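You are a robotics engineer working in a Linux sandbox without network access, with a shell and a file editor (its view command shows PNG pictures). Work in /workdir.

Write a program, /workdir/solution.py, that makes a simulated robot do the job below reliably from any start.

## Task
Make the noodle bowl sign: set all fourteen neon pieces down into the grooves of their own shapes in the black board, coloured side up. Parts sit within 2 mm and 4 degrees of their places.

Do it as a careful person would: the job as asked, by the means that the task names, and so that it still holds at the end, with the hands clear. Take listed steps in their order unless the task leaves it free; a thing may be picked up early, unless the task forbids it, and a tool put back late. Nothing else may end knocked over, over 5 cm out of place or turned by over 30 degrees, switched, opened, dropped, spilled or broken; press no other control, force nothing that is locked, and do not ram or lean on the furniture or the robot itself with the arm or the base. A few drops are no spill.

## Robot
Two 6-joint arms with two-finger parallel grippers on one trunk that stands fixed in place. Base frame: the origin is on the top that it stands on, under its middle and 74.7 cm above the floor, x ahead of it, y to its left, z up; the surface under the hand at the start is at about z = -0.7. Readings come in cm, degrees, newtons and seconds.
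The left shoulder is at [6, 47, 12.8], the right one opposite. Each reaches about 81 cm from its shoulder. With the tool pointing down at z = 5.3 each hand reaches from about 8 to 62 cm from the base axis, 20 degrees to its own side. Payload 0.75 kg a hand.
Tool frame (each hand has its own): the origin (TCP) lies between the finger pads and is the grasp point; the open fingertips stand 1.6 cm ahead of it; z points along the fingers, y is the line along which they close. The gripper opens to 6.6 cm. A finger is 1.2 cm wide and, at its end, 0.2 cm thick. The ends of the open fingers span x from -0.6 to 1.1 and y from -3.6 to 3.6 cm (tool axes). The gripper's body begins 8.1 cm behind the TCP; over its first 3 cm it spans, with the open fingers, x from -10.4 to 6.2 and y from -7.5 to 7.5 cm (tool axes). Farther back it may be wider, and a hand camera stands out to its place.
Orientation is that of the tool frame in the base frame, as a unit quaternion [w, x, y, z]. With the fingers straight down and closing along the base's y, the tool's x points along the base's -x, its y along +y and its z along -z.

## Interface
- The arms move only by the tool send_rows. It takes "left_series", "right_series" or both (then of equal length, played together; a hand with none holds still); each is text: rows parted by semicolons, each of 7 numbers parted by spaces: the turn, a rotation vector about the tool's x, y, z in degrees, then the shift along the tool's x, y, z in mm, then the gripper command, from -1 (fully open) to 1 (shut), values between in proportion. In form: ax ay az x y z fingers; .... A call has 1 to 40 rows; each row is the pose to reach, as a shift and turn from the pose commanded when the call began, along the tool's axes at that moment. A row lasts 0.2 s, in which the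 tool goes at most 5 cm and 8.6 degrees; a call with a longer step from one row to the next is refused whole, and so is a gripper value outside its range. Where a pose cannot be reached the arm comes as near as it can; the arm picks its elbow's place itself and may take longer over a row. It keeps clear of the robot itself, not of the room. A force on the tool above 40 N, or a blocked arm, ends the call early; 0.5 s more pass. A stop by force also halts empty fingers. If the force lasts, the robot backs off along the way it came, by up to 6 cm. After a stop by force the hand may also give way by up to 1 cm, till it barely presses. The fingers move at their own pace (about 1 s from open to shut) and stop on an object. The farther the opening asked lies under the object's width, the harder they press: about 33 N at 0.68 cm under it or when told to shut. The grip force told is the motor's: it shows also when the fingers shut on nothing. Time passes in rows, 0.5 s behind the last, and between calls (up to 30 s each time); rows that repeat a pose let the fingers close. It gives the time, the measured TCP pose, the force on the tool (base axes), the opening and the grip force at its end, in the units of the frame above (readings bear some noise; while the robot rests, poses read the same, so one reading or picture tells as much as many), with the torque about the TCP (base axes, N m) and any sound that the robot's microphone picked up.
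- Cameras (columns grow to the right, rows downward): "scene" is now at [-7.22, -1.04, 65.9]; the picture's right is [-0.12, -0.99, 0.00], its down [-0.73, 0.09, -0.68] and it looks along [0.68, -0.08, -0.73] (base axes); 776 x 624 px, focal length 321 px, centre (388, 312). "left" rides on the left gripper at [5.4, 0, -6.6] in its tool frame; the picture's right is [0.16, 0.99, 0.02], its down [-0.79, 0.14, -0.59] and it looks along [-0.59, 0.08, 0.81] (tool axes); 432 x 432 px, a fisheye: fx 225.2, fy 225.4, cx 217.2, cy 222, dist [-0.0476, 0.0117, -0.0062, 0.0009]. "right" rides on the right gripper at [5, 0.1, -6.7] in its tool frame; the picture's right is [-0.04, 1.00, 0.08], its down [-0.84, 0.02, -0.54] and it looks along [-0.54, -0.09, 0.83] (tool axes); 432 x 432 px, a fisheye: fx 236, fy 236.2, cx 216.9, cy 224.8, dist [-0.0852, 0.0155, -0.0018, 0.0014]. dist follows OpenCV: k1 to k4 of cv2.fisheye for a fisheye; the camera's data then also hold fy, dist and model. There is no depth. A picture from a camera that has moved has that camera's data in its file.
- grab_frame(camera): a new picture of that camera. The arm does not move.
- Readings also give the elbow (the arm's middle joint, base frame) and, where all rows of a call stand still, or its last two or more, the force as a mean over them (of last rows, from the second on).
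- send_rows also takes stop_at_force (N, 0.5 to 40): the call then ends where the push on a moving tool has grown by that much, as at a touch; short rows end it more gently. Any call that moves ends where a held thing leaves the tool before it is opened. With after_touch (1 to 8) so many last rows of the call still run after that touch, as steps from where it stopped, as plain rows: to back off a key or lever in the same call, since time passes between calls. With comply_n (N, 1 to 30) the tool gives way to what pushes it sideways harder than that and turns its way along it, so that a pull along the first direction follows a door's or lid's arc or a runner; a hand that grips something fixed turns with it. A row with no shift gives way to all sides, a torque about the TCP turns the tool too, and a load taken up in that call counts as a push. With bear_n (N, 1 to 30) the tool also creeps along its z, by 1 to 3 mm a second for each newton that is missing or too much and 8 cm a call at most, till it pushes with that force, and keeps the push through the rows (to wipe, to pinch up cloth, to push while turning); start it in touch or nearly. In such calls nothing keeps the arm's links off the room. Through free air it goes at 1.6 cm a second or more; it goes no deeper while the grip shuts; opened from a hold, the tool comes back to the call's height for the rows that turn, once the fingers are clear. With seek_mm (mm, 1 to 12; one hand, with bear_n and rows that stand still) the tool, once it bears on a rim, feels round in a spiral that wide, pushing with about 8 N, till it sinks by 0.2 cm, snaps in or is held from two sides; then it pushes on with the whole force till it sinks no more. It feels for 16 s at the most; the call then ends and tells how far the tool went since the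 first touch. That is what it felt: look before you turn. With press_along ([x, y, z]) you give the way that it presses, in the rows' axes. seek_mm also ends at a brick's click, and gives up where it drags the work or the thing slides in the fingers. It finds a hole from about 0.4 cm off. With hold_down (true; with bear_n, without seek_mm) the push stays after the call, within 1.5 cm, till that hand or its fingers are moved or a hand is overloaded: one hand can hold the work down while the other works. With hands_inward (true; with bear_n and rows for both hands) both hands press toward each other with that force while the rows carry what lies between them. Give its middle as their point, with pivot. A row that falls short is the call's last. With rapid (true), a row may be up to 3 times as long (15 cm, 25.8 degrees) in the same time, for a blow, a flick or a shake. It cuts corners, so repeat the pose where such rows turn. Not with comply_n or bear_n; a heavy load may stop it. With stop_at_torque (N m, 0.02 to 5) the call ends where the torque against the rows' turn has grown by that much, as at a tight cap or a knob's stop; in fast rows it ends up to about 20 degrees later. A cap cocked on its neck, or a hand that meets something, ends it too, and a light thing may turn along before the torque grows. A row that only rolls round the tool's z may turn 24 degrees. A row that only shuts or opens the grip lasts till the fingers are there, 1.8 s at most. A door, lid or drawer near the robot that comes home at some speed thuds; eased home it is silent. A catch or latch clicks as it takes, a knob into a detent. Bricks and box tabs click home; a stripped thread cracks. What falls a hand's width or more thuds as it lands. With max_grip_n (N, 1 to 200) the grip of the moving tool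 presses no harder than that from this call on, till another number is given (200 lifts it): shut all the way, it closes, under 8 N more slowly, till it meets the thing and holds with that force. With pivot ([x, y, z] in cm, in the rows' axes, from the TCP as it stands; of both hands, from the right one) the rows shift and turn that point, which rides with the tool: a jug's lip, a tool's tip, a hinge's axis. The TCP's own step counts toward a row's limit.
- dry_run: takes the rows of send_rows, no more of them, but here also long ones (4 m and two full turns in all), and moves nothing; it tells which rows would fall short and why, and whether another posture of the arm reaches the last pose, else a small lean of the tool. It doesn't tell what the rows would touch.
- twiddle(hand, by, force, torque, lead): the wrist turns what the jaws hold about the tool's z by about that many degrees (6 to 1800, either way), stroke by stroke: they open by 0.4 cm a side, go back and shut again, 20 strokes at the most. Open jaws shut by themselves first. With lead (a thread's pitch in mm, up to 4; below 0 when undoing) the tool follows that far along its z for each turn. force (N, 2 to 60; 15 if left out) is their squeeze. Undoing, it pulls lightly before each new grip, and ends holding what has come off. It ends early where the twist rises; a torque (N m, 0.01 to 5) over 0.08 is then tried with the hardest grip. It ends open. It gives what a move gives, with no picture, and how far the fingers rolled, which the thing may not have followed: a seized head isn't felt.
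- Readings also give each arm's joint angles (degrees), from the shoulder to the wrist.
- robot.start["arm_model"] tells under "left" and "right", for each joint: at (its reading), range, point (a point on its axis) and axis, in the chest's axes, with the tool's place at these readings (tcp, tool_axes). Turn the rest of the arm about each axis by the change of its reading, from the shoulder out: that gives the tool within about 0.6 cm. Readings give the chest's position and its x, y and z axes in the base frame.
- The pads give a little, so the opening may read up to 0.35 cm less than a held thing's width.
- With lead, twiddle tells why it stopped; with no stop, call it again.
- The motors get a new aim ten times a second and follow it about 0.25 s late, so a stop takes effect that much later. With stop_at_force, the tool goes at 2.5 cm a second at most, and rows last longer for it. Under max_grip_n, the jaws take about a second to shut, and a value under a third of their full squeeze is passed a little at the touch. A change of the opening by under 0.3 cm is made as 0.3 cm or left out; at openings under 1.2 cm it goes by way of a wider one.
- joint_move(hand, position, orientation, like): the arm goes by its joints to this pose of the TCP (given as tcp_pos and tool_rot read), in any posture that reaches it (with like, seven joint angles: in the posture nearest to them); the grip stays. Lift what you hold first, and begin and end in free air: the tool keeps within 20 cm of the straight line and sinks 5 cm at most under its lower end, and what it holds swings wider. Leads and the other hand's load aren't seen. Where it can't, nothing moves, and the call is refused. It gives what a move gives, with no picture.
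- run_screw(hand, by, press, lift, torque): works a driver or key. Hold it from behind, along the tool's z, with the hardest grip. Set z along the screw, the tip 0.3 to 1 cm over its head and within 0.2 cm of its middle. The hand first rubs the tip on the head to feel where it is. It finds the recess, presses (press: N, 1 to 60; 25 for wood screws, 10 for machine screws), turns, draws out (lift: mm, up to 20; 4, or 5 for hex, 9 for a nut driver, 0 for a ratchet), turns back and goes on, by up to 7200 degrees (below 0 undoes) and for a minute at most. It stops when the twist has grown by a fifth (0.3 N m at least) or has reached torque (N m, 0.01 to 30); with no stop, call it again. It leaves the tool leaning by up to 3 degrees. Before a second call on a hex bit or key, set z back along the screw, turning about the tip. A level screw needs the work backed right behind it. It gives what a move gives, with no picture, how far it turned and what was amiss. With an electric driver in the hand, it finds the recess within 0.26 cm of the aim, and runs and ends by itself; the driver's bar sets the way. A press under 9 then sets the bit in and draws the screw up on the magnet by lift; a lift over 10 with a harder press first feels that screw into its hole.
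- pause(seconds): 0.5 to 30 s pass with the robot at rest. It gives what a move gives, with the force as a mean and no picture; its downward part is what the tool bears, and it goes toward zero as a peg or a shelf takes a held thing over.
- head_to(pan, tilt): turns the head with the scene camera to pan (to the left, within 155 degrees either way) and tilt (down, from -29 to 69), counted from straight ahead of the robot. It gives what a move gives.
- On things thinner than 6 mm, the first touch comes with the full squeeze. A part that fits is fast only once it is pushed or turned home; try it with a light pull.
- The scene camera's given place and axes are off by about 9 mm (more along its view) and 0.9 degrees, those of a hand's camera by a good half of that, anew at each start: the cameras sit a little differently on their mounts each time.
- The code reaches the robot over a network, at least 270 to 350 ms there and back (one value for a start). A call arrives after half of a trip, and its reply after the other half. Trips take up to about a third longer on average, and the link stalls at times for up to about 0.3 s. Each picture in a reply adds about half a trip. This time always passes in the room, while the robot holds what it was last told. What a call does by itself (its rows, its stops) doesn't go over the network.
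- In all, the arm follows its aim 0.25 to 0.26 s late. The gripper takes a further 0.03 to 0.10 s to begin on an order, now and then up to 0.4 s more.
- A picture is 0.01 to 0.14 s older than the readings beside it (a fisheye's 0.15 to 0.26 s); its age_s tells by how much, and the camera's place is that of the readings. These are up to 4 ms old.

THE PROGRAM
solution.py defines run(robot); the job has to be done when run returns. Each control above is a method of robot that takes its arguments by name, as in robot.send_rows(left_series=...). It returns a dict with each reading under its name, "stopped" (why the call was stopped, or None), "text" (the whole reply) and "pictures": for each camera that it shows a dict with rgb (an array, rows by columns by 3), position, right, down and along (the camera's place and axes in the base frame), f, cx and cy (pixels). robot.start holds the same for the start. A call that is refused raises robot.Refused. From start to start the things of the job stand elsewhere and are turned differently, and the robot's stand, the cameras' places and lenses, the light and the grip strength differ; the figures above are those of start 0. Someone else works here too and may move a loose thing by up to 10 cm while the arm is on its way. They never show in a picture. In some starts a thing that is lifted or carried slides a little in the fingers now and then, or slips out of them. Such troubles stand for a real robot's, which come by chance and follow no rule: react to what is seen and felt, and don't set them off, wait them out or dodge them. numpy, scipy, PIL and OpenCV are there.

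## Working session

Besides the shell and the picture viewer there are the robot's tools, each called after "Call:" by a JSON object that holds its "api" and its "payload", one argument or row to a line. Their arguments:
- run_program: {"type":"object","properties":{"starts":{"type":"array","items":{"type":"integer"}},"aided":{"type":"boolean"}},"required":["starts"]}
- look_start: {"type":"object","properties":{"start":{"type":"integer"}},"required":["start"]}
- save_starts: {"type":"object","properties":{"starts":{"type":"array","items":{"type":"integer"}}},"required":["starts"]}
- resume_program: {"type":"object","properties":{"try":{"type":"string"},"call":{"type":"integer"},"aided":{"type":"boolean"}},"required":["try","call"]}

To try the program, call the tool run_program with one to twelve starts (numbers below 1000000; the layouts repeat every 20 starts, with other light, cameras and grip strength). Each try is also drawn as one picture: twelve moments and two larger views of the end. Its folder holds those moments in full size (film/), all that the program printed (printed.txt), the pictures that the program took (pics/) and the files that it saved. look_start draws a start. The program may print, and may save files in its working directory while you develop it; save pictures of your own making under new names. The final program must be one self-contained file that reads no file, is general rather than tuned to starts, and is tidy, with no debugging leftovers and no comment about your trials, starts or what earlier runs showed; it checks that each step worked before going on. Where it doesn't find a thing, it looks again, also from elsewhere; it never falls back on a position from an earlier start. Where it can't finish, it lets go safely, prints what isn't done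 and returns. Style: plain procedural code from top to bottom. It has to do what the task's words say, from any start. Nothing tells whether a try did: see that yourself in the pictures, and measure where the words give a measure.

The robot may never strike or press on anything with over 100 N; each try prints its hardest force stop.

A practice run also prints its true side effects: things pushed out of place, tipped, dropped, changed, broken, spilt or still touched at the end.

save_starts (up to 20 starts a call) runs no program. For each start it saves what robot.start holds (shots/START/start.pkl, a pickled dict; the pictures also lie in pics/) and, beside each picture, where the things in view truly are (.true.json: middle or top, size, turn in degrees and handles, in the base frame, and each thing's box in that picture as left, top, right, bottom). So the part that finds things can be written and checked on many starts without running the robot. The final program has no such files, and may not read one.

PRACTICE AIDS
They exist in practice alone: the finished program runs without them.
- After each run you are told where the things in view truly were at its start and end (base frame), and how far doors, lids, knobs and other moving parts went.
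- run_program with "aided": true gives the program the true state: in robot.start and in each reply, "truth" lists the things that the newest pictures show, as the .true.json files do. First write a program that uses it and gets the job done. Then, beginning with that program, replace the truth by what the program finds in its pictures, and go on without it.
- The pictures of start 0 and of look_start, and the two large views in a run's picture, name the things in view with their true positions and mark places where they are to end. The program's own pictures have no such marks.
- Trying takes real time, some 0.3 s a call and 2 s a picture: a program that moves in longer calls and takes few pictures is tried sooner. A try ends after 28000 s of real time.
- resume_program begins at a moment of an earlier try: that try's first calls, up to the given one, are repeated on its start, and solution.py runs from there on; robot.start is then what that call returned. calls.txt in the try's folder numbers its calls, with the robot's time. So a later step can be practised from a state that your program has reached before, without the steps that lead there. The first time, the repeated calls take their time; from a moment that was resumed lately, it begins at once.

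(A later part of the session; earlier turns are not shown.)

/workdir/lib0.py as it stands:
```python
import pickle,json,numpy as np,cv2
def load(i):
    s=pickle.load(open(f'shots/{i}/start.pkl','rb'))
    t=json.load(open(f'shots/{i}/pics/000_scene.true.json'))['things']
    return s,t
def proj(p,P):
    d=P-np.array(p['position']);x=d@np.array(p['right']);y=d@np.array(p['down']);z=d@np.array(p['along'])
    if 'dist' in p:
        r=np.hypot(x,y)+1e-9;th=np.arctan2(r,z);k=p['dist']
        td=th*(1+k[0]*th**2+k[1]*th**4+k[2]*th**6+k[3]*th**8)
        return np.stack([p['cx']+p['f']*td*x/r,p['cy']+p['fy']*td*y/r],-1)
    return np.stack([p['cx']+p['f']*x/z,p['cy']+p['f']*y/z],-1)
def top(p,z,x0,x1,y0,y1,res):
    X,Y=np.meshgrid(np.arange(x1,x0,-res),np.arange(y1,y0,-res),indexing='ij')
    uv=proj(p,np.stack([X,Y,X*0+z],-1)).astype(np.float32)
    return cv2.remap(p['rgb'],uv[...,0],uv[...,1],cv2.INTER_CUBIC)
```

```bash
cd /workdir; ls runs/003_start0 runs/003_start0/*/ | head -80; head -c 22000 runs/003_start0/printed.txt | grep -v "send_rows  0"
```

```text
runs/003_start0:
calls.txt
film
film.png
log.pkl
pics
printed.txt
solution.py

runs/003_start0/film/:
00_0s.png
01_11s.png
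02_22s.png
03_33s.png
04_43s.png
05_54s.png
06_65s.png
07_76s.png
08_87s.png
09_98s.png
10_110s.png
11_122s.png

runs/003_start0/pics/:
000_left.json
000_left.png
000_right.json
000_right.png
000_scene.json
000_scene.png
002_left.json
002_left.png
007_right.json
007_right.png
010_left.json
010_left.png
014_left.json
014_left.png
017_left.json
017_left.png
021_left.json
021_left.png
025_left.json
025_left.png
029_left.json
029_left.png
033_left.json
033_left.png
037_left.json
037_left.png
040_left.json
040_left.png
041_scene.json
041_scene.png
044_right.json
044_right.png
048_right.json
048_right.png
051_right.json
051_right.png
055_right.json
055_right.png
059_right.json
059_right.png
063_right.json
063_right.png
067_right.json
067_right.png
070_right.json
070_right.png
['Refused', 'start']
time: 0.9
left_tcp_pos: [34.37, 7.54, 20.08]
left_tool_rot: [-0.007, 0.005, 1.0, 0.01]
left_contact_force: [1.1, -1.6, 0.4]
left_mean force: [0.92, -1.36, 0.35]
left_torque: [-0.06, -0.04, -0.02]
left_gripper_width: 6.6
left_gripper_force: 0.1
left_joint angles: [54.3, 27.9, 0.0, 55.4, 0.1, 98.1, 53.7]
left_elbow: [17.31, 31.3, 36.49]
right_tcp_pos: [36.14, -20.78, 20.19]
right_tool_rot: [-0.008, -0.004, 1.0, -0.008]
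right_contact_force: [1.1, 0.3, 1.3]
right_mean force: [1.01, 0.82, 0.78]
right_torque: [0.0, 0.14, -0.01]
right_gripper_width: 6.6
right_gripper_force: 0.0
right_joint angles: [41.1, 8.7, 0.0, 83.9, -0.1, 88.7, 40.6]
right_elbow: [13.9, -40.1, 41.6]
left joints allow a turn about the tool's z of: [220.0, -120.0]
chest position: [0.0, 0.01, 12.8]
chest axes: [[1.0, 0.0, 0.0], [0.0, 1.0, 0.0], [0.0, 0.0, 1.0]]
head pan, tilt: [-6.8, 47.0] <class 'dict'>
1 grab_frame  0.64 0.64 ['left'] None None
taken dict_keys(['stopped', 'text', 'taken', 'truth', 'pictures'])
2 dry_run  0.34 0.34 [] None None
left hand would fall short: row 1 (row 1: the arm is stretched; short by 31.3 cm and 0.0 degrees; no clear posture reaches the last pose from here) dict_keys(['stopped', 'text', 'left hand would fall short', 'truth', 'pictures'])
3 joint_move  1.08 1.08 [] 3.7 None
(30, -45, 22) 0 [30.11, -44.93, 21.66] [-0.34  0.8  -0.11] [5.1, -21.5, 0.0, 114.0, -0.2, 88.4, 5.1] [7.4, 2.0, 2.7]
4 pause  0.76 0.76 [] 5.1 None
[30.07, -44.92, 21.66] [6.8, 2.0, 3.4]
5 grab_frame  0.71 0.71 ['right'] None None
6 joint_move  0.96 0.96 [] 7.2 None
(35, 0, 14) 0 [34.87, 0.31, 12.9] [ 1.15  0.69 -0.46] [58.2, 45.5, 0.0, 38.3, 0.0, 97.6, 57.8] [-10.9, 18.5, -5.2]
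7 pause  0.72 0.72 [] 8.5 None
[34.94, 0.26, 12.89] [-11.0, 18.8, -5.2]
8 grab_frame  0.68 0.68 ['left'] None None
9 joint_move  0.96 0.96 [] 10.5 None
(35, 0, 8) 0 [34.9, 0.24, 6.07] [ 1.72  1.15 -0.34] [58.3, 46.4, 0.0, 49.6, 0.0, 86.0, 57.9] [9.9, -16.2, 0.9]
10 pause  0.93 0.93 [] 11.9 None
[34.87, 0.26, 6.01] [10.1, -14.1, 1.2]
11 grab_frame  0.64 0.64 ['left'] None None
12 joint_move  0.98 0.98 [] 14.0 None
(28, 0, 6) 0 [27.84, 0.27, 4.12] [ 1.95  0.8  -0.34] [65.0, 38.9, 0.0, 67.2, 0.0, 76.0, 64.5] [7.3, -15.3, -0.7]
13 pause  0.73 0.73 [] 15.3 None
[27.84, 0.31, 4.07] [7.1, -16.6, -1.1]
14 grab_frame  0.59 0.59 ['left'] None None
15 joint_move  1.01 1.01 [] 17.5 None
(42, 3, 6) 0 [41.8, 3.51, 4.85] [1.03 0.92 0.57] [50.5, 50.4, 0.0, 44.4, 0.1, 86.6, 51.1] [-12.7, 15.4, -1.5]
16 pause  0.74 0.74 [] 18.8 None
[41.82, 3.49, 4.84] [-13.8, 17.1, -2.4]
17 grab_frame  0.69 0.69 ['left'] None None
18 joint_move  1.47 1.47 [] 21.8 None
(35, 0, 8) 90 [35.03, 0.36, 5.77] [ 2.11  1.3  -0.32] [58.1, 46.8, 0.0, 49.5, 0.1, 86.2, 147.8] [9.6, -14.1, -1.1]
19 pause  0.89 0.89 [] 23.3 None
[34.98, 0.42, 5.81] [4.8, -6.2, -2.9]
20 grab_frame  0.80 0.80 ['left'] None None
21 joint_move  2.18 2.18 [] 27.3 None
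(35, 0, 8) -90 [34.95, 0.5, 5.79] [2.43 1.46 0.73] [58.1, 46.7, 0.0, 49.7, 0.0, 86.4, -31.2] [1.4, -2.2, -4.8]
22 pause  0.92 0.92 [] 28.7 None
[34.95, 0.5, 5.79] [1.5, -2.3, -3.7]
23 grab_frame  0.61 0.61 ['left'] None None
24 joint_move  1.41 1.41 [] 31.5 None
(35, 0, 8) 180 [35.02, 0.43, 5.76] [2.06 1.26 0.8 ] [58.1, 46.6, 0.0, 49.8, 0.0, 86.0, -121.1] [6.8, -10.6, -1.7]
25 pause  0.75 0.75 [] 33.0 None
[35.02, 0.43, 5.76] [6.8, -10.5, -2.7]
26 grab_frame  0.96 0.96 ['left'] None None
27 joint_move  2.03 2.03 [] 36.8 None
(33, 26, 10) 0 [32.84, 25.89, 9.24] [ 0.69  1.03 -1.03] [38.1, 3.3, 0.0, 112.9, 0.2, 65.2, 37.0] [6.7, -6.2, -0.5]
28 pause  0.75 0.75 [] 38.2 None
[32.82, 25.93, 9.24] [7.6, -6.3, -0.6]
29 grab_frame  0.74 0.74 ['left'] None None
30 joint_move  1.18 1.18 [] 40.5 None
(30, 45, 22) 0 [30.15, 44.88, 21.64] [-0.11  0.57  0.11] [4.9, -21.6, 0.0, 114.1, 0.1, 88.2, 5.0] [5.9, -1.6, 3.2]
31 pause  0.79 0.79 [] 42.0 None
[30.12, 44.88, 21.65] [6.9, -2.1, 2.7]
32 grab_frame  0.64 0.64 ['left'] None None
33 grab_frame  0.83 0.83 ['scene'] None None
34 joint_move  1.28 1.28 [] 45.1 None
(35, -18, 14) 0 [34.67, -18.47, 13.2] [-1.15  1.03  0.46] [44.8, 11.9, 0.0, 93.1, 0.0, 76.6, 44.4] [-7.5, -7.2, -1.7]
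35 pause  0.68 0.68 [] 46.5 None
[34.69, -18.45, 13.17] [-6.4, -7.4, -1.4]
36 grab_frame  0.70 0.70 ['right'] None None
37 joint_move  0.99 0.99 [] 48.8 None
(26, -20, 6) 0 [26.02, -20.2, 5.26] [-1.15  0.8   0.23] [53.2, 6.0, 0.0, 118.0, 0.1, 57.4, 52.9] [6.1, 6.4, -1.2]
38 pause  0.88 0.88 [] 50.2 None
[26.01, -20.23, 5.24] [6.3, 6.4, -1.7]
39 grab_frame  0.57 0.57 ['right'] None None
40 joint_move  0.95 0.95 [] 52.2 None
(36, -20, 6) 0 [35.44, -20.4, 5.31] [-0.8   0.92 -0.23] [42.1, 16.0, 0.0, 103.4, 0.0, 61.8, 42.3] [-7.1, -6.2, -0.1]
41 pause  0.78 0.78 [] 53.7 None
[35.54, -20.33, 5.32] [-6.9, -6.2, 0.2]
42 grab_frame  0.61 0.61 ['right'] None None
43 joint_move  1.14 1.14 [] 55.8 None
(46, -20, 6) 0 [45.49, -20.29, 5.1] [-0.8   1.15 -0.34] [34.1, 29.9, 0.0, 81.1, 0.0, 70.4, 34.3] [-9.3, -7.6, -0.9]
44 pause  0.76 0.76 [] 57.2 None
[45.52, -20.27, 5.1] [-9.5, -6.8, -1.2]
45 grab_frame  0.65 0.65 ['right'] None None
46 joint_move  0.88 0.88 [] 59.2 None
(42, -10, 6) 0 [41.38, -10.2, 5.07] [-1.03  1.03  0.8 ] [46.1, 36.7, 0.0, 69.2, 0.0, 75.5, 45.2] [-10.3, -10.2, -0.3]
47 pause  0.88 0.88 [] 60.6 None
[41.44, -10.23, 5.06] [-11.0, -10.1, -0.8]
48 grab_frame  0.62 0.62 ['right'] None None
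49 joint_move  2.02 2.02 [] 64.6 None
(30, -20, 6) 180 [29.97, -20.21, 5.11] [-1.03  1.03 -0.34] [48.1, 10.2, 0.0, 112.4, 0.0, 58.7, -131.7] [6.5, 7.2, -1.9]
50 pause  0.83 0.83 [] 66.0 None
[29.96, -20.21, 5.11] [5.7, 7.7, -2.0]
51 grab_frame  0.73 0.73 ['right'] None None
52 joint_move  1.31 1.31 [] 68.7 None
(40, -20, 6) 90 [39.48, -20.27, 5.24] [-0.89  0.73  0.81] [38.7, 21.2, 0.0, 95.4, -0.3, 64.7, -52.0] [-8.3, -6.8, 0.0]
53 pause  0.69 0.69 [] 70.1 None
[39.51, -20.26, 5.25] [-8.3, -7.1, -0.5]
54 grab_frame  0.68 0.68 ['right'] None None
55 joint_move  1.24 1.24 [] 72.6 None
(33, -36, 10) 0 [32.86, -35.94, 9.46] [-0.57  1.15  0.69] [22.5, -5.8, 0.0, 123.3, -0.2, 63.9, 21.8] [6.9, 4.2, 0.5]
56 pause  0.75 0.75 [] 74.1 None
[32.83, -35.95, 9.43] [6.6, 2.9, -1.5]
57 grab_frame  0.65 0.65 ['right'] None None
time: 72.6
left_tcp_pos: [30.11, 44.88, 21.64]
left_tool_rot: [-0.005, -0.001, 1.0, -0.001]
left_contact_force: [6.5, -1.8, 3.2]
left_torque: [-0.02, -0.08, 0.1]
left_gripper_width: 6.6
left_gripper_force: 0.0
left_joint angles: [4.9, -21.7, 0.0, 114.1, 0.1, 88.2, 5.0]
left_elbow: [0.51, 47.5, 42.92]
right_tcp_pos: [32.86, -35.94, 9.46]
right_tool_rot: [-0.01, -0.006, 1.0, -0.005]
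right_contact_force: [6.9, 4.2, 0.5]
right_torque: [-0.02, 0.11, 0.07]
right_gripper_width: 6.6
right_gripper_force: 0.1
right_joint angles: [22.5, -5.8, 0.0, 123.3, -0.2, 63.9, 21.8]
right_elbow: [8.7, -45.91, 43.29]
chest position: [0.0, 0.01, 12.8]
chest axes: [[1.0, 0.0, 0.0], [0.0, 1.0, 0.0], [0.0, 0.0, 1.0]]
head pan, tilt: [-6.8, 47.0]
[1, 0, 0] [32.81, -35.96, 9.48] [22.5, -6.0, 0.0, 123.4, -0.2, 63.8, 22.1] [7.9, 2.1, 0.0]
[1, 0, 0] [32.67, -36.01, 9.45] [22.5, -6.2, 0.0, 123.7, -0.2, 63.8, 22.2] [8.8, 3.2, 0.4]
[1, 0, 0] [32.65, -36.02, 9.48] [22.5, -6.4, 0.0, 123.8, -0.2, 63.8, 22.2] [8.2, 3.5, -0.4]
[1, 0, 0] [32.57, -36.04, 9.51] [22.5, -6.5, 0.0, 123.9, -0.2, 63.8, 22.3] [9.1, 2.1, 0.4]
[1, 0, 0] [32.41, -36.1, 9.49] [22.5, -6.7, 0.0, 124.2, -0.2, 63.8, 22.3] [8.1, 2.7, -0.6]
[1, 0, 0] [32.3, -36.1, 9.44] [22.6, -6.9, 0.0, 124.5, -0.2, 63.7, 22.6] [9.0, 1.8, -0.5]
[-1, 0, 0] [32.3, -36.09, 9.44] [22.6, -6.9, 0.0, 124.5, -0.2, 63.7, 22.6] [5.3, 2.2, -0.2]
[-1, 0, 0] [32.3, -36.09, 9.44] [22.6, -6.9, 0.0, 124.5, -0.2, 63.7, 22.6] [5.8, 2.2, -0.4]
[-1, 0, 0] [32.29, -36.1, 9.44] [22.6, -6.9, 0.0, 124.5, -0.2, 63.7, 22.6] [1.6, -0.5, -1.9]
[-1, 0, 0] [32.29, -36.1, 9.44] [22.6, -6.9, 0.0, 124.5, -0.2, 63.7, 22.6] [-1.7, -1.3, -1.6]
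[-1, 0, 0] [32.29, -36.1, 9.44] [22.6, -6.9, 0.0, 124.5, -0.2, 63.7, 22.6] [-3.9, -1.1, -1.9]
[-1, 0, 0] [32.3, -36.09, 9.46] [22.6, -6.9, 0.0, 124.4, -0.2, 63.7, 22.6] [-6.8, -0.6, -2.6]
[-1, 0, 0] [32.45, -36.09, 9.48] [22.5, -6.7, 0.0, 124.2, -0.2, 63.8, 22.6] [-7.4, -1.5, -1.6]
[-1, 0, 0] [32.59, -36.08, 9.5] [22.5, -6.5, 0.0, 123.9, -0.2, 63.8, 22.6] [-8.6, -1.9, -1.5]
[0, 1, 0] [32.6, -36.05, 9.43] [22.5, -6.3, 0.0, 123.9, -0.2, 63.8, 22.6] [-7.1, -2.4, -1.6]
[0, 1, 0] [32.6, -36.05, 9.43] [22.5, -6.3, 0.0, 123.9, -0.2, 63.8, 22.6] [-7.9, -2.6, -2.3]
[0, 1, 0] [32.67, -36.02, 9.46] [22.5, -6.2, 0.0, 123.7, -0.2, 63.8, 22.6] [-5.7, -2.7, -1.5]
[0, 1, 0] [32.73, -35.93, 9.5] [22.6, -6.1, 0.0, 123.5, -0.2, 63.8, 22.5] [-6.4, -4.4, -2.1]
[0, 1, 0] [32.69, -35.86, 9.48] [22.8, -6.1, 0.0, 123.5, -0.2, 63.8, 22.7] [-5.9, -4.0, -0.6]
[0, 1, 0] [32.73, -35.75, 9.43] [22.9, -5.9, 0.0, 123.4, -0.2, 63.8, 22.9] [-6.2, -3.9, -2.8]
[0, -1, 0] [32.73, -35.72, 9.44] [23.0, -5.9, 0.0, 123.4, -0.2, 63.8, 22.9] [-5.6, -3.3, -2.1]
[0, -1, 0] [32.73, -35.72, 9.44] [23.0, -5.9, 0.0, 123.4, -0.2, 63.8, 22.9] [-4.3, -1.3, -2.3]
[0, -1, 0] [32.73, -35.73, 9.44] [23.0, -5.9, 0.0, 123.4, -0.2, 63.8, 22.9] [-2.5, -0.4, -2.6]
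[0, -1, 0] [32.77, -35.83, 9.47] [22.8, -5.9, 0.0, 123.4, -0.2, 63.8, 22.9] [-2.1, 0.5, -2.0]
[0, -1, 0] [32.81, -35.91, 9.46] [22.6, -5.9, 0.0, 123.4, -0.2, 63.8, 22.7] [-1.6, 0.1, -2.1]
[0, -1, 0] [32.85, -36.02, 9.44] [22.4, -5.9, 0.0, 123.4, -0.2, 63.8, 22.5] [-1.0, 0.8, -2.7]
[0, -1, 0] [32.91, -36.19, 9.45] [22.1, -5.9, 0.0, 123.4, -0.2, 63.8, 22.2] [2.0, 2.2, -1.7]
[0, -1, 0] [32.91, -36.19, 9.45] [22.1, -5.9, 0.0, 123.4, -0.2, 63.8, 22.2] [3.9, 2.9, -0.4]
[0, 0, 1] [32.93, -36.18, 9.45] [22.0, -5.9, 0.0, 123.4, -0.2, 63.8, 22.2] [2.7, 2.0, 1.5]
[0, 0, 1] [32.99, -36.14, 9.45] [22.0, -5.9, 0.0, 123.4, -0.2, 63.6, 22.2] [3.6, 3.3, 1.1]
[0, 0, 1] [33.07, -36.09, 9.46] [22.0, -5.9, 0.0, 123.4, -0.2, 63.4, 22.2] [2.4, 2.2, 2.2]
[0, 0, 1] [33.1, -36.12, 9.41] [22.0, -5.9, 0.0, 123.5, -0.2, 63.2, 22.1] [3.5, 3.0, 2.9]
[0, 0, 1] [33.1, -36.12, 9.41] [22.0, -5.9, 0.0, 123.5, -0.2, 63.2, 22.1] [3.1, 2.5, 2.5]
[0, 0, 1] [33.02, -36.17, 9.27] [22.0, -5.9, 0.0, 123.8, -0.2, 62.8, 22.1] [1.8, 1.3, 3.3]
[0, 0, -1] [33.03, -36.16, 9.27] [22.0, -5.9, 0.0, 123.8, -0.2, 62.8, 22.1] [-0.3, 1.7, 1.2]
[0, 0, -1] [32.97, -36.19, 9.27] [22.0, -5.9, 0.0, 123.8, -0.2, 62.9, 22.1] [-0.2, 0.7, 1.6]
[0, 0, -1] [32.91, -36.2, 9.28] [22.0, -5.9, 0.0, 123.8, -0.2, 63.1, 22.1] [1.9, 0.7, -0.7]
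[0, 0, -1] [32.91, -36.21, 9.28] [22.0, -5.9, 0.0, 123.8, -0.2, 63.2, 22.1] [-1.5, 0.4, -2.0]
[0, 0, -1] [32.86, -36.22, 9.25] [22.0, -5.9, 0.0, 123.8, -0.2, 63.4, 22.1] [0.4, -0.1, -1.8]
[0, 0, -1] [32.7, -36.29, 9.25] [22.0, -5.9, 0.0, 123.8, -0.2, 63.8, 22.1] [-0.8, 0.8, -3.8]
[0, 0, -1] [32.69, -36.3, 9.25] [22.0, -5.9, 0.0, 123.8, -0.2, 63.8, 22.1] [-0.6, 0.6, -3.7]
[0, 0, -1] [32.63, -36.32, 9.28] [22.0, -5.9, 0.0, 123.8, -0.2, 64.0, 22.1] [-0.7, 0.3, -4.2]
```

```bash
cd /workdir && python3 -c "
from lib0 import *
L=pickle.load(open('runs/003_start0/log.pkl','rb'))
ims=[]
for i,(n,kw,tag,d) in enumerate(L):
    for c,p in d['pictures'].items():
        if c!='scene':
            im=p['rgb'][:,:,::-1].copy();cv2.putText(im,str(i),(5,20),0,.7,(255,255,255),2);ims.append(im)
print(len(ims))
ims=ims[2:18]
cv2.imwrite('v/a.png',np.vstack([np.hstack(ims[k:k+4]) for k in range(0,16,4)]))
print(L[8][3]['truth'])
"
```

```text
19
[{'name': 'grooved sign board', 'centre': [35.8, -7.4, -0.1], 'size': [39.2, 33.0, 1.2], 'yaw': -91.0, 'tilt': 0, 'foot_top_z': [-0.7, 0.5]}, {'name': 'neon bowl arc', 'centre': [45.9, 28.2, 0.7], 'size': [20.1, 8.0, 2.0], 'yaw': 107.0, 'tilt': 0, 'foot_top_z': [-0.3, 1.7]}, {'name': 'neon rim bar', 'centre': [38.1, -45.7, 0.7], 'size': [20.6, 1.2, 2.0], 'yaw': -3.0, 'tilt': 0, 'foot_top_z': [-0.3, 1.7]}, {'name': 'neon foot bar', 'centre': [22.7, 32.4, 0.7], 'size': [7.7, 1.2, 2.0], 'yaw': 72.0, 'tilt': 0, 'foot_top_z': [-0.3, 1.7]}, {'name': 'neon zigzag', 'centre': [38.9, 23.4, 0.7], 'size': [9.6, 2.4, 2.0], 'yaw': -82.0, 'tilt': 0, 'foot_top_z': [-0.3, 1.7]}, {'name': 'neon steam wave', 'centre': [30.7, 32.9, 0.7], 'size': [2.7, 7.7, 2.0], 'yaw': -75.0, 'tilt': 0, 'foot_top_z': [-0.3, 1.7]}, {'name': 'neon steam wave', 'centre': [31.7, 28.2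, 0.7], 'size': [2.7, 7.7, 2.0], 'yaw': -111.0, 'tilt': 0, 'foot_top_z': [-0.3, 1.7]}, {'name': 'neon steam wave', 'centre': [30.4, 21.4, 0.7], 'size': [2.7, 7.7, 2.0], 'yaw': 59.0, 'tilt': 0, 'foot_top_z': [-0.3, 1.7]}, {'name': 'neon chopstick bar', 'centre': [44.2, -42.0, 0.7], 'size': [12.9, 1.2, 2.0], 'yaw': 176.0, 'tilt': 0, 'foot_top_z': [-0.3, 1.7]}, {'name': 'neon chopstick bar', 'centre': [27.0, -40.2, 0.7], 'size': [12.9, 1.2, 2.0], 'yaw': 161.0, 'tilt': 0, 'foot_top_z': [-0.3, 1.7]}, {'name': 'neon long bar', 'centre': [34.2, -50.8, 0.7], 'size': [27.9, 1.2, 2.0], 'yaw': 173.0, 'tilt': 0, 'foot_top_z': [-0.3, 1.7]}, {'name': 'neon letter p', 'centre': [36.4, -34.6, 0.7], 'size': [5.6, 7.4, 2.0], 'yaw': 109.0, 'tilt': 0, 'foot_top_z': [-0.3, 1.7]}, {'name': 'neon letter h', 'centre': [49.4, -35.4, 0.7], 'size': [5.4, 7.4, 2.0], 'yaw': -29.0, 'tilt': 0, 'foot_top_z': [-0.3, 1.7]}, {'name': 'neon letter o', 'centre': [26.2, -33.4, 0.7], 'size': [7.4, 7.3, 2.0], 'yaw': -11.0, 'tilt': 0, 'foot_top_z': [-0.3, 1.7]}, {'name': 'neon accent hook', 'centre': [26.0, 20.3, 0.7], 'size': [3.1, 3.7, 2.0], 'yaw': -141.0, 'tilt': 0, 'foot_top_z': [-0.3, 1.7]}, {'name': 'brown parts tray', 'centre': [36.5, -41.1, 0.0], 'size': [23.0, 33.5, 1.4], 'yaw': -95.0, 'tilt': 0, 'foot_top_z': [-0.7, 0.7]}]
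```

View /workdir/v/a.png

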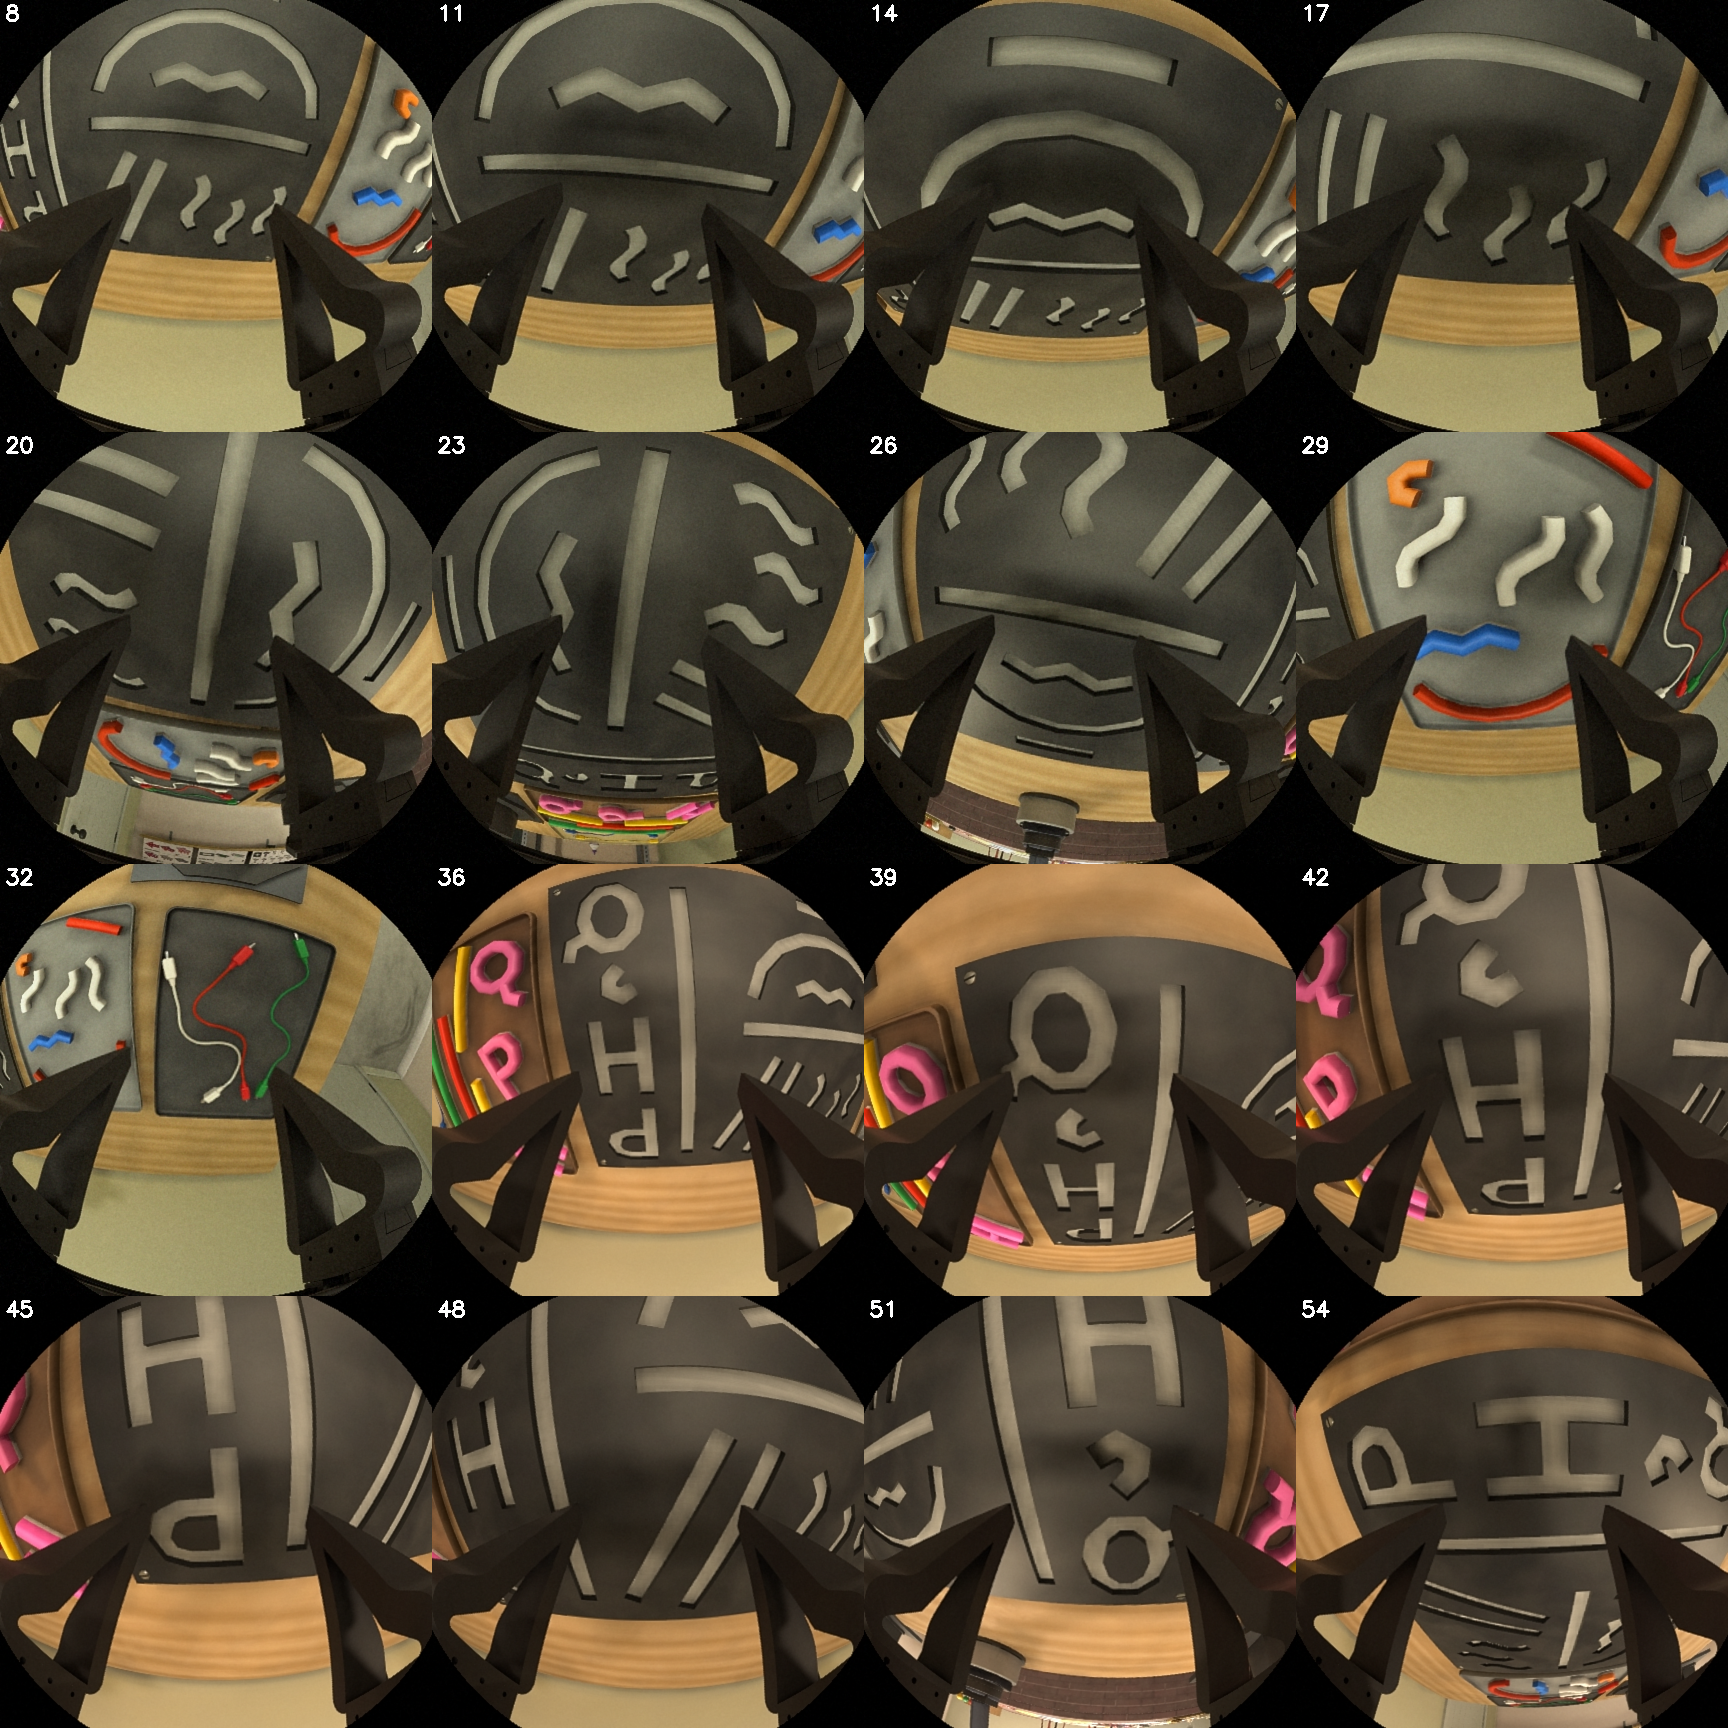

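View /workdir/runs/003_start0/film.png

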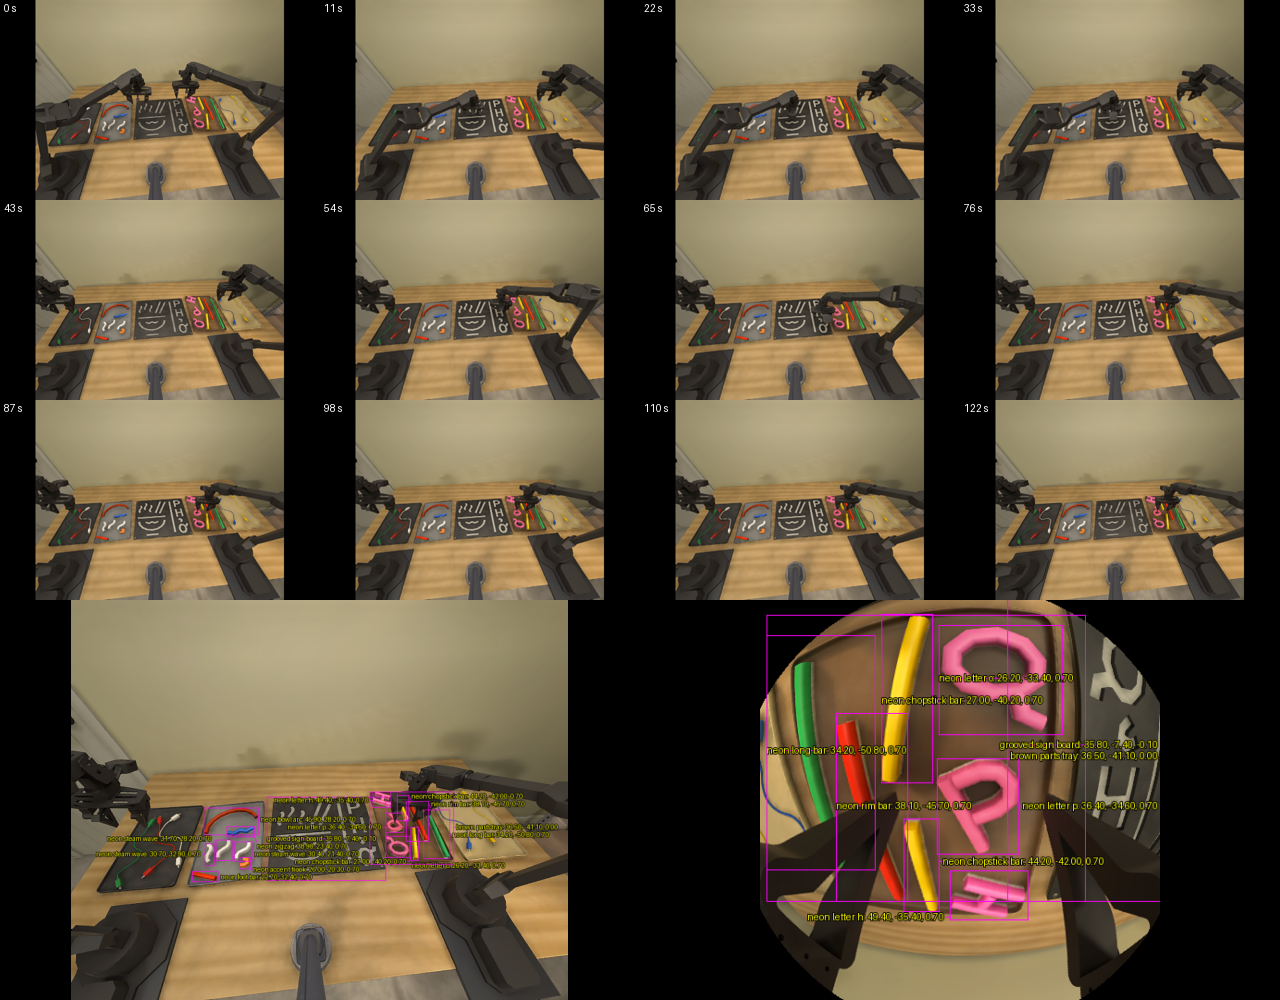

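```bash
cd /workdir && python3 -c "
from lib0 import *
L=pickle.load(open('runs/003_start0/log.pkl','rb'))
a=L[29][3]['pictures']['left']['rgb'][0:300,70:370,::-1];b=L[57][3]['pictures']['right']['rgb'][0:300,30:330,::-1]
c=L[20][3]['pictures']['left']['rgb'][270:370,90:290,::-1];d=L[23][3]['pictures']['left']['rgb'][320:420,80:280,::-1]
cv2.imwrite('v/a.png',np.vstack([cv2.resize(np.hstack([a,b]),None,fx=3,fy=3,interpolation=cv2.INTER_CUBIC),cv2.resize(np.hstack([c,d]),None,fx=4.5,fy=4.5,interpolation=cv2.INTER_CUBIC)]))
"
```

```text
(no output)
```

View /workdir/v/a.png

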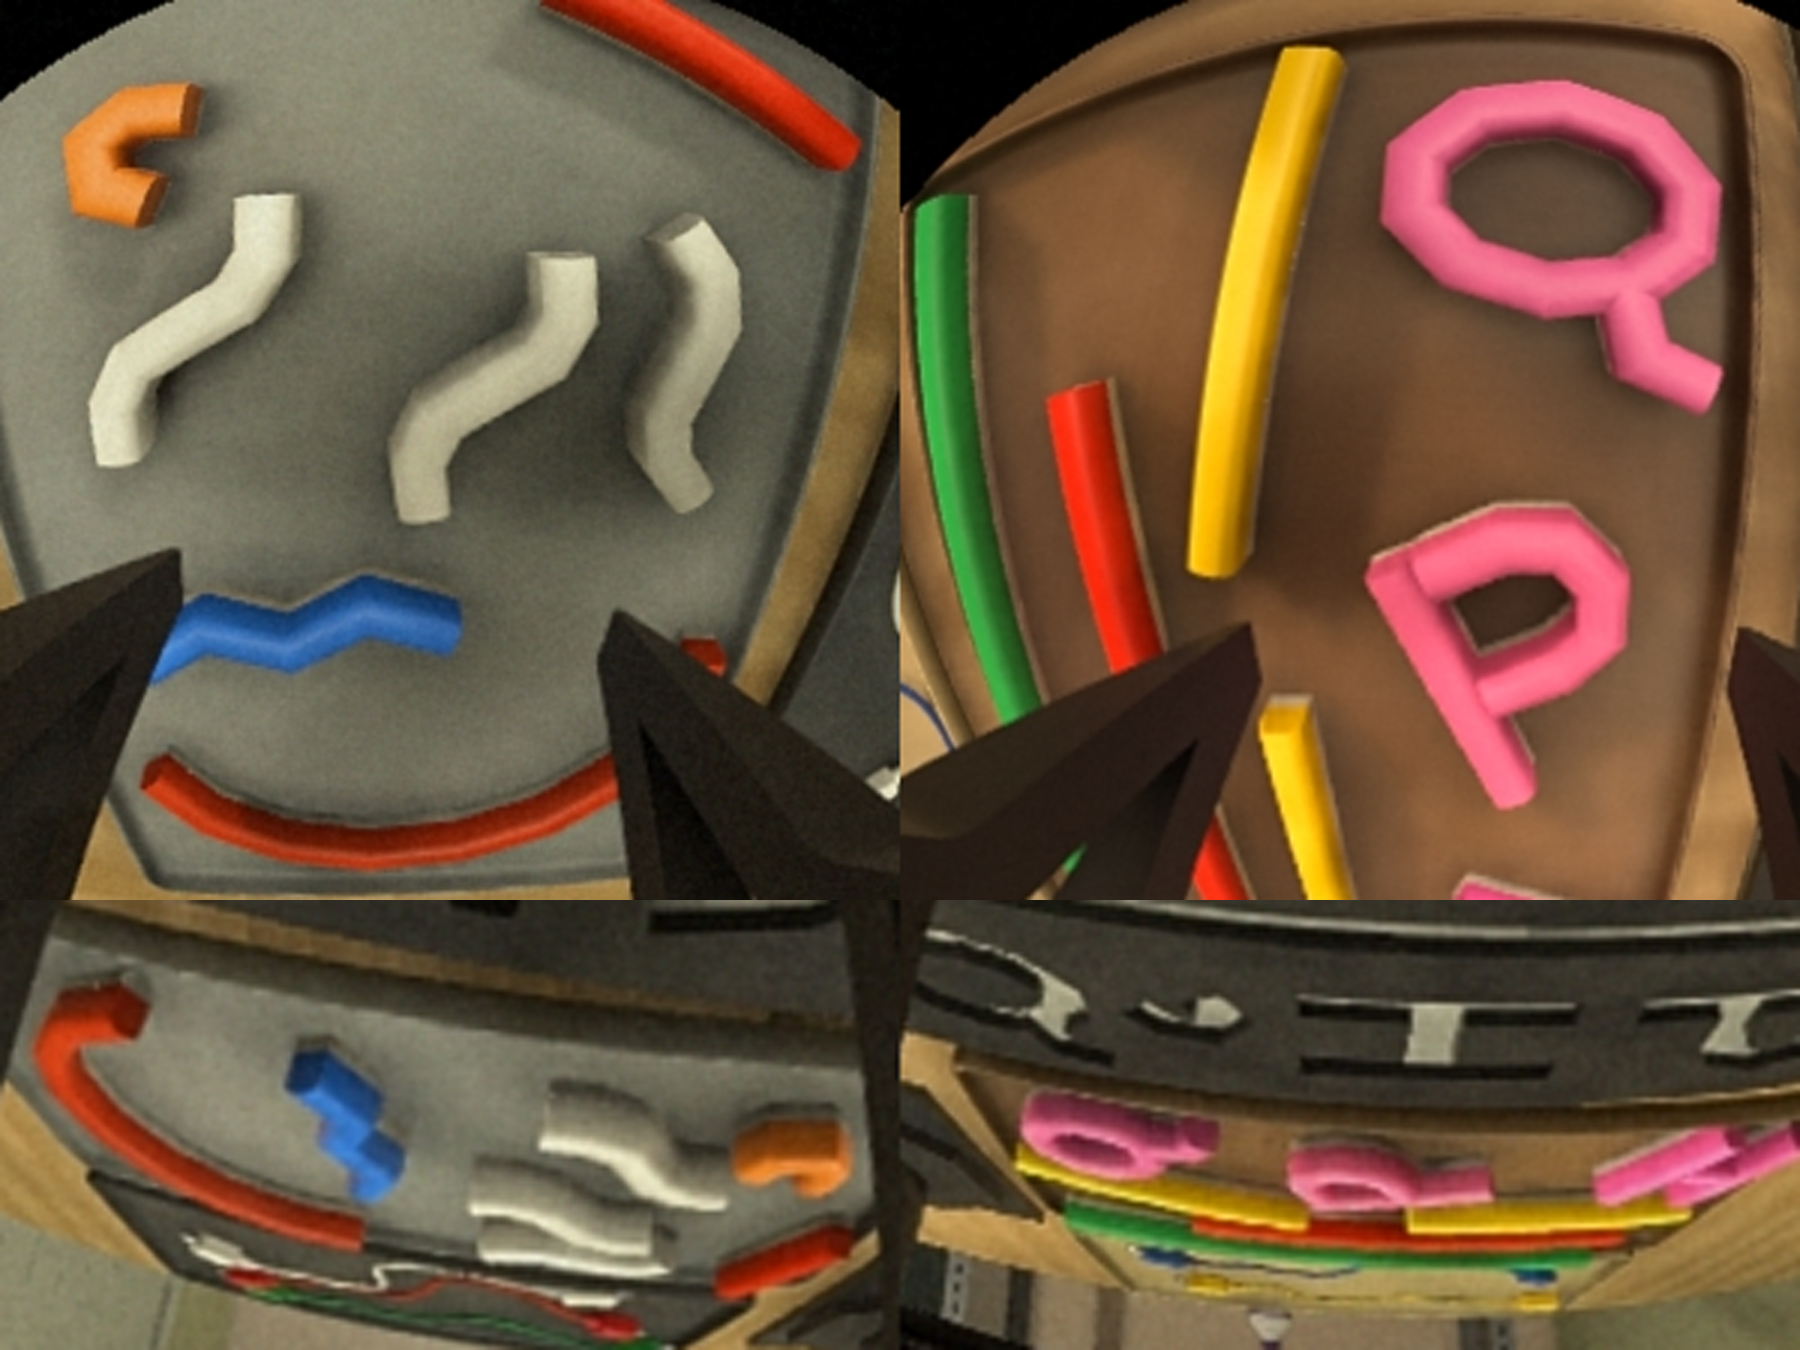

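```bash
cd /workdir && cat > avg.py <<'E'
from lib0 import *
res=0.05
U,V=np.meshgrid(np.arange(-21,21,res),np.arange(18,-18,-res))
ims=[]
for i in range(20):
    s,t=load(i);b=t[0];sc=b['size'][0]/38;a=np.radians(b['yaw'])
    P=np.stack([b['centre'][0]+sc*(U*np.cos(a)-V*np.sin(a)),b['centre'][1]+sc*(U*np.sin(a)+V*np.cos(a)),U*0+b['foot_top_z'][1]],-1)
    p=s['pictures']['scene'];uv=proj(p,P).astype(np.float32)
    im=cv2.remap(p['rgb'],uv[...,0],uv[...,1],cv2.INTER_CUBIC)
    ims.append(cv2.cvtColor(im,cv2.COLOR_RGB2GRAY).astype(np.float32))
ref=np.mean(ims,0)
for it in range(2):
    out=[]
    for im in ims:
        H=np.eye(3,dtype=np.float32)
        for sg in (12,4):
            _,H=cv2.findTransformECC(cv2.GaussianBlur(ref,(0,0),sg),cv2.GaussianBlur(im,(0,0),sg),H,cv2.MOTION_HOMOGRAPHY,(3,25,1e-5))
        out.append(cv2.warpPerspective(im,H,im.shape[::-1],flags=cv2.WARP_INVERSE_MAP|cv2.INTER_LINEAR,borderMode=cv2.BORDER_REPLICATE))
    ref=np.mean(out,0)
im=cv2.cvtColor(cv2.resize(np.clip(ref*1.3,0,255).astype(np.uint8),None,fx=2,fy=2),cv2.COLOR_GRAY2BGR)
for x in range(-20,21,2):
    cv2.line(im,(int((x+21)*40),0),(int((x+21)*40),1440),(0,120,0),1);cv2.putText(im,str(x),(int((x+21)*40)-10,20),0,.6,(0,0,255),2)
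for y in range(-16,17,2):
    cv2.line(im,(0,int((18-y)*40)),(1680,int((18-y)*40)),(0,120,0),1);cv2.putText(im,str(y),(0,int((18-y)*40)+5),0,.6,(0,0,255),2)
cv2.imwrite('v/a.png',im)
import collections
D=collections.defaultdict(list)
for i in range(20):
    s,t=load(i);sc=(t[0]['size'][0]+t[0]['size'][1])/70
    for x in t: D[x['name']].append(np.array(x['size'])/sc)
for k,v in D.items(): print(k,np.round(np.mean(v,0),3),np.round(np.std(v,0),3))
E
python3 avg.py
```

```text
grooved sign board [38.004 31.996  1.205] [0.018 0.018 0.029]
neon bowl arc [19.503  7.77   1.915] [0.023 0.023 0.022]
neon rim bar [20.005  1.205  1.915] [0.028 0.029 0.022]
neon foot bar [7.502 1.205 1.915] [0.028 0.029 0.022]
neon zigzag [9.303 2.317 1.915] [0.03  0.027 0.022]
neon steam wave [2.595 7.418 1.915] [0.025 0.03  0.022]
neon chopstick bar [12.498  1.205  1.915] [0.026 0.029 0.022]
neon long bar [27.005  1.205  1.915] [0.037 0.029 0.022]
neon letter p [5.453 7.204 1.915] [0.027 0.023 0.022]
neon letter h [5.2   7.204 1.915] [0.029 0.023 0.022]
neon letter o [7.204 7.105 1.915] [0.023 0.023 0.022]
neon accent hook [3.017 3.617 1.915] [0.025 0.026 0.022]
grey parts tray [22.817 33.234  1.389] [1.023 1.49  0.062]
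brown parts tray [22.968 33.454  1.398] [0.804 1.171 0.049]
```

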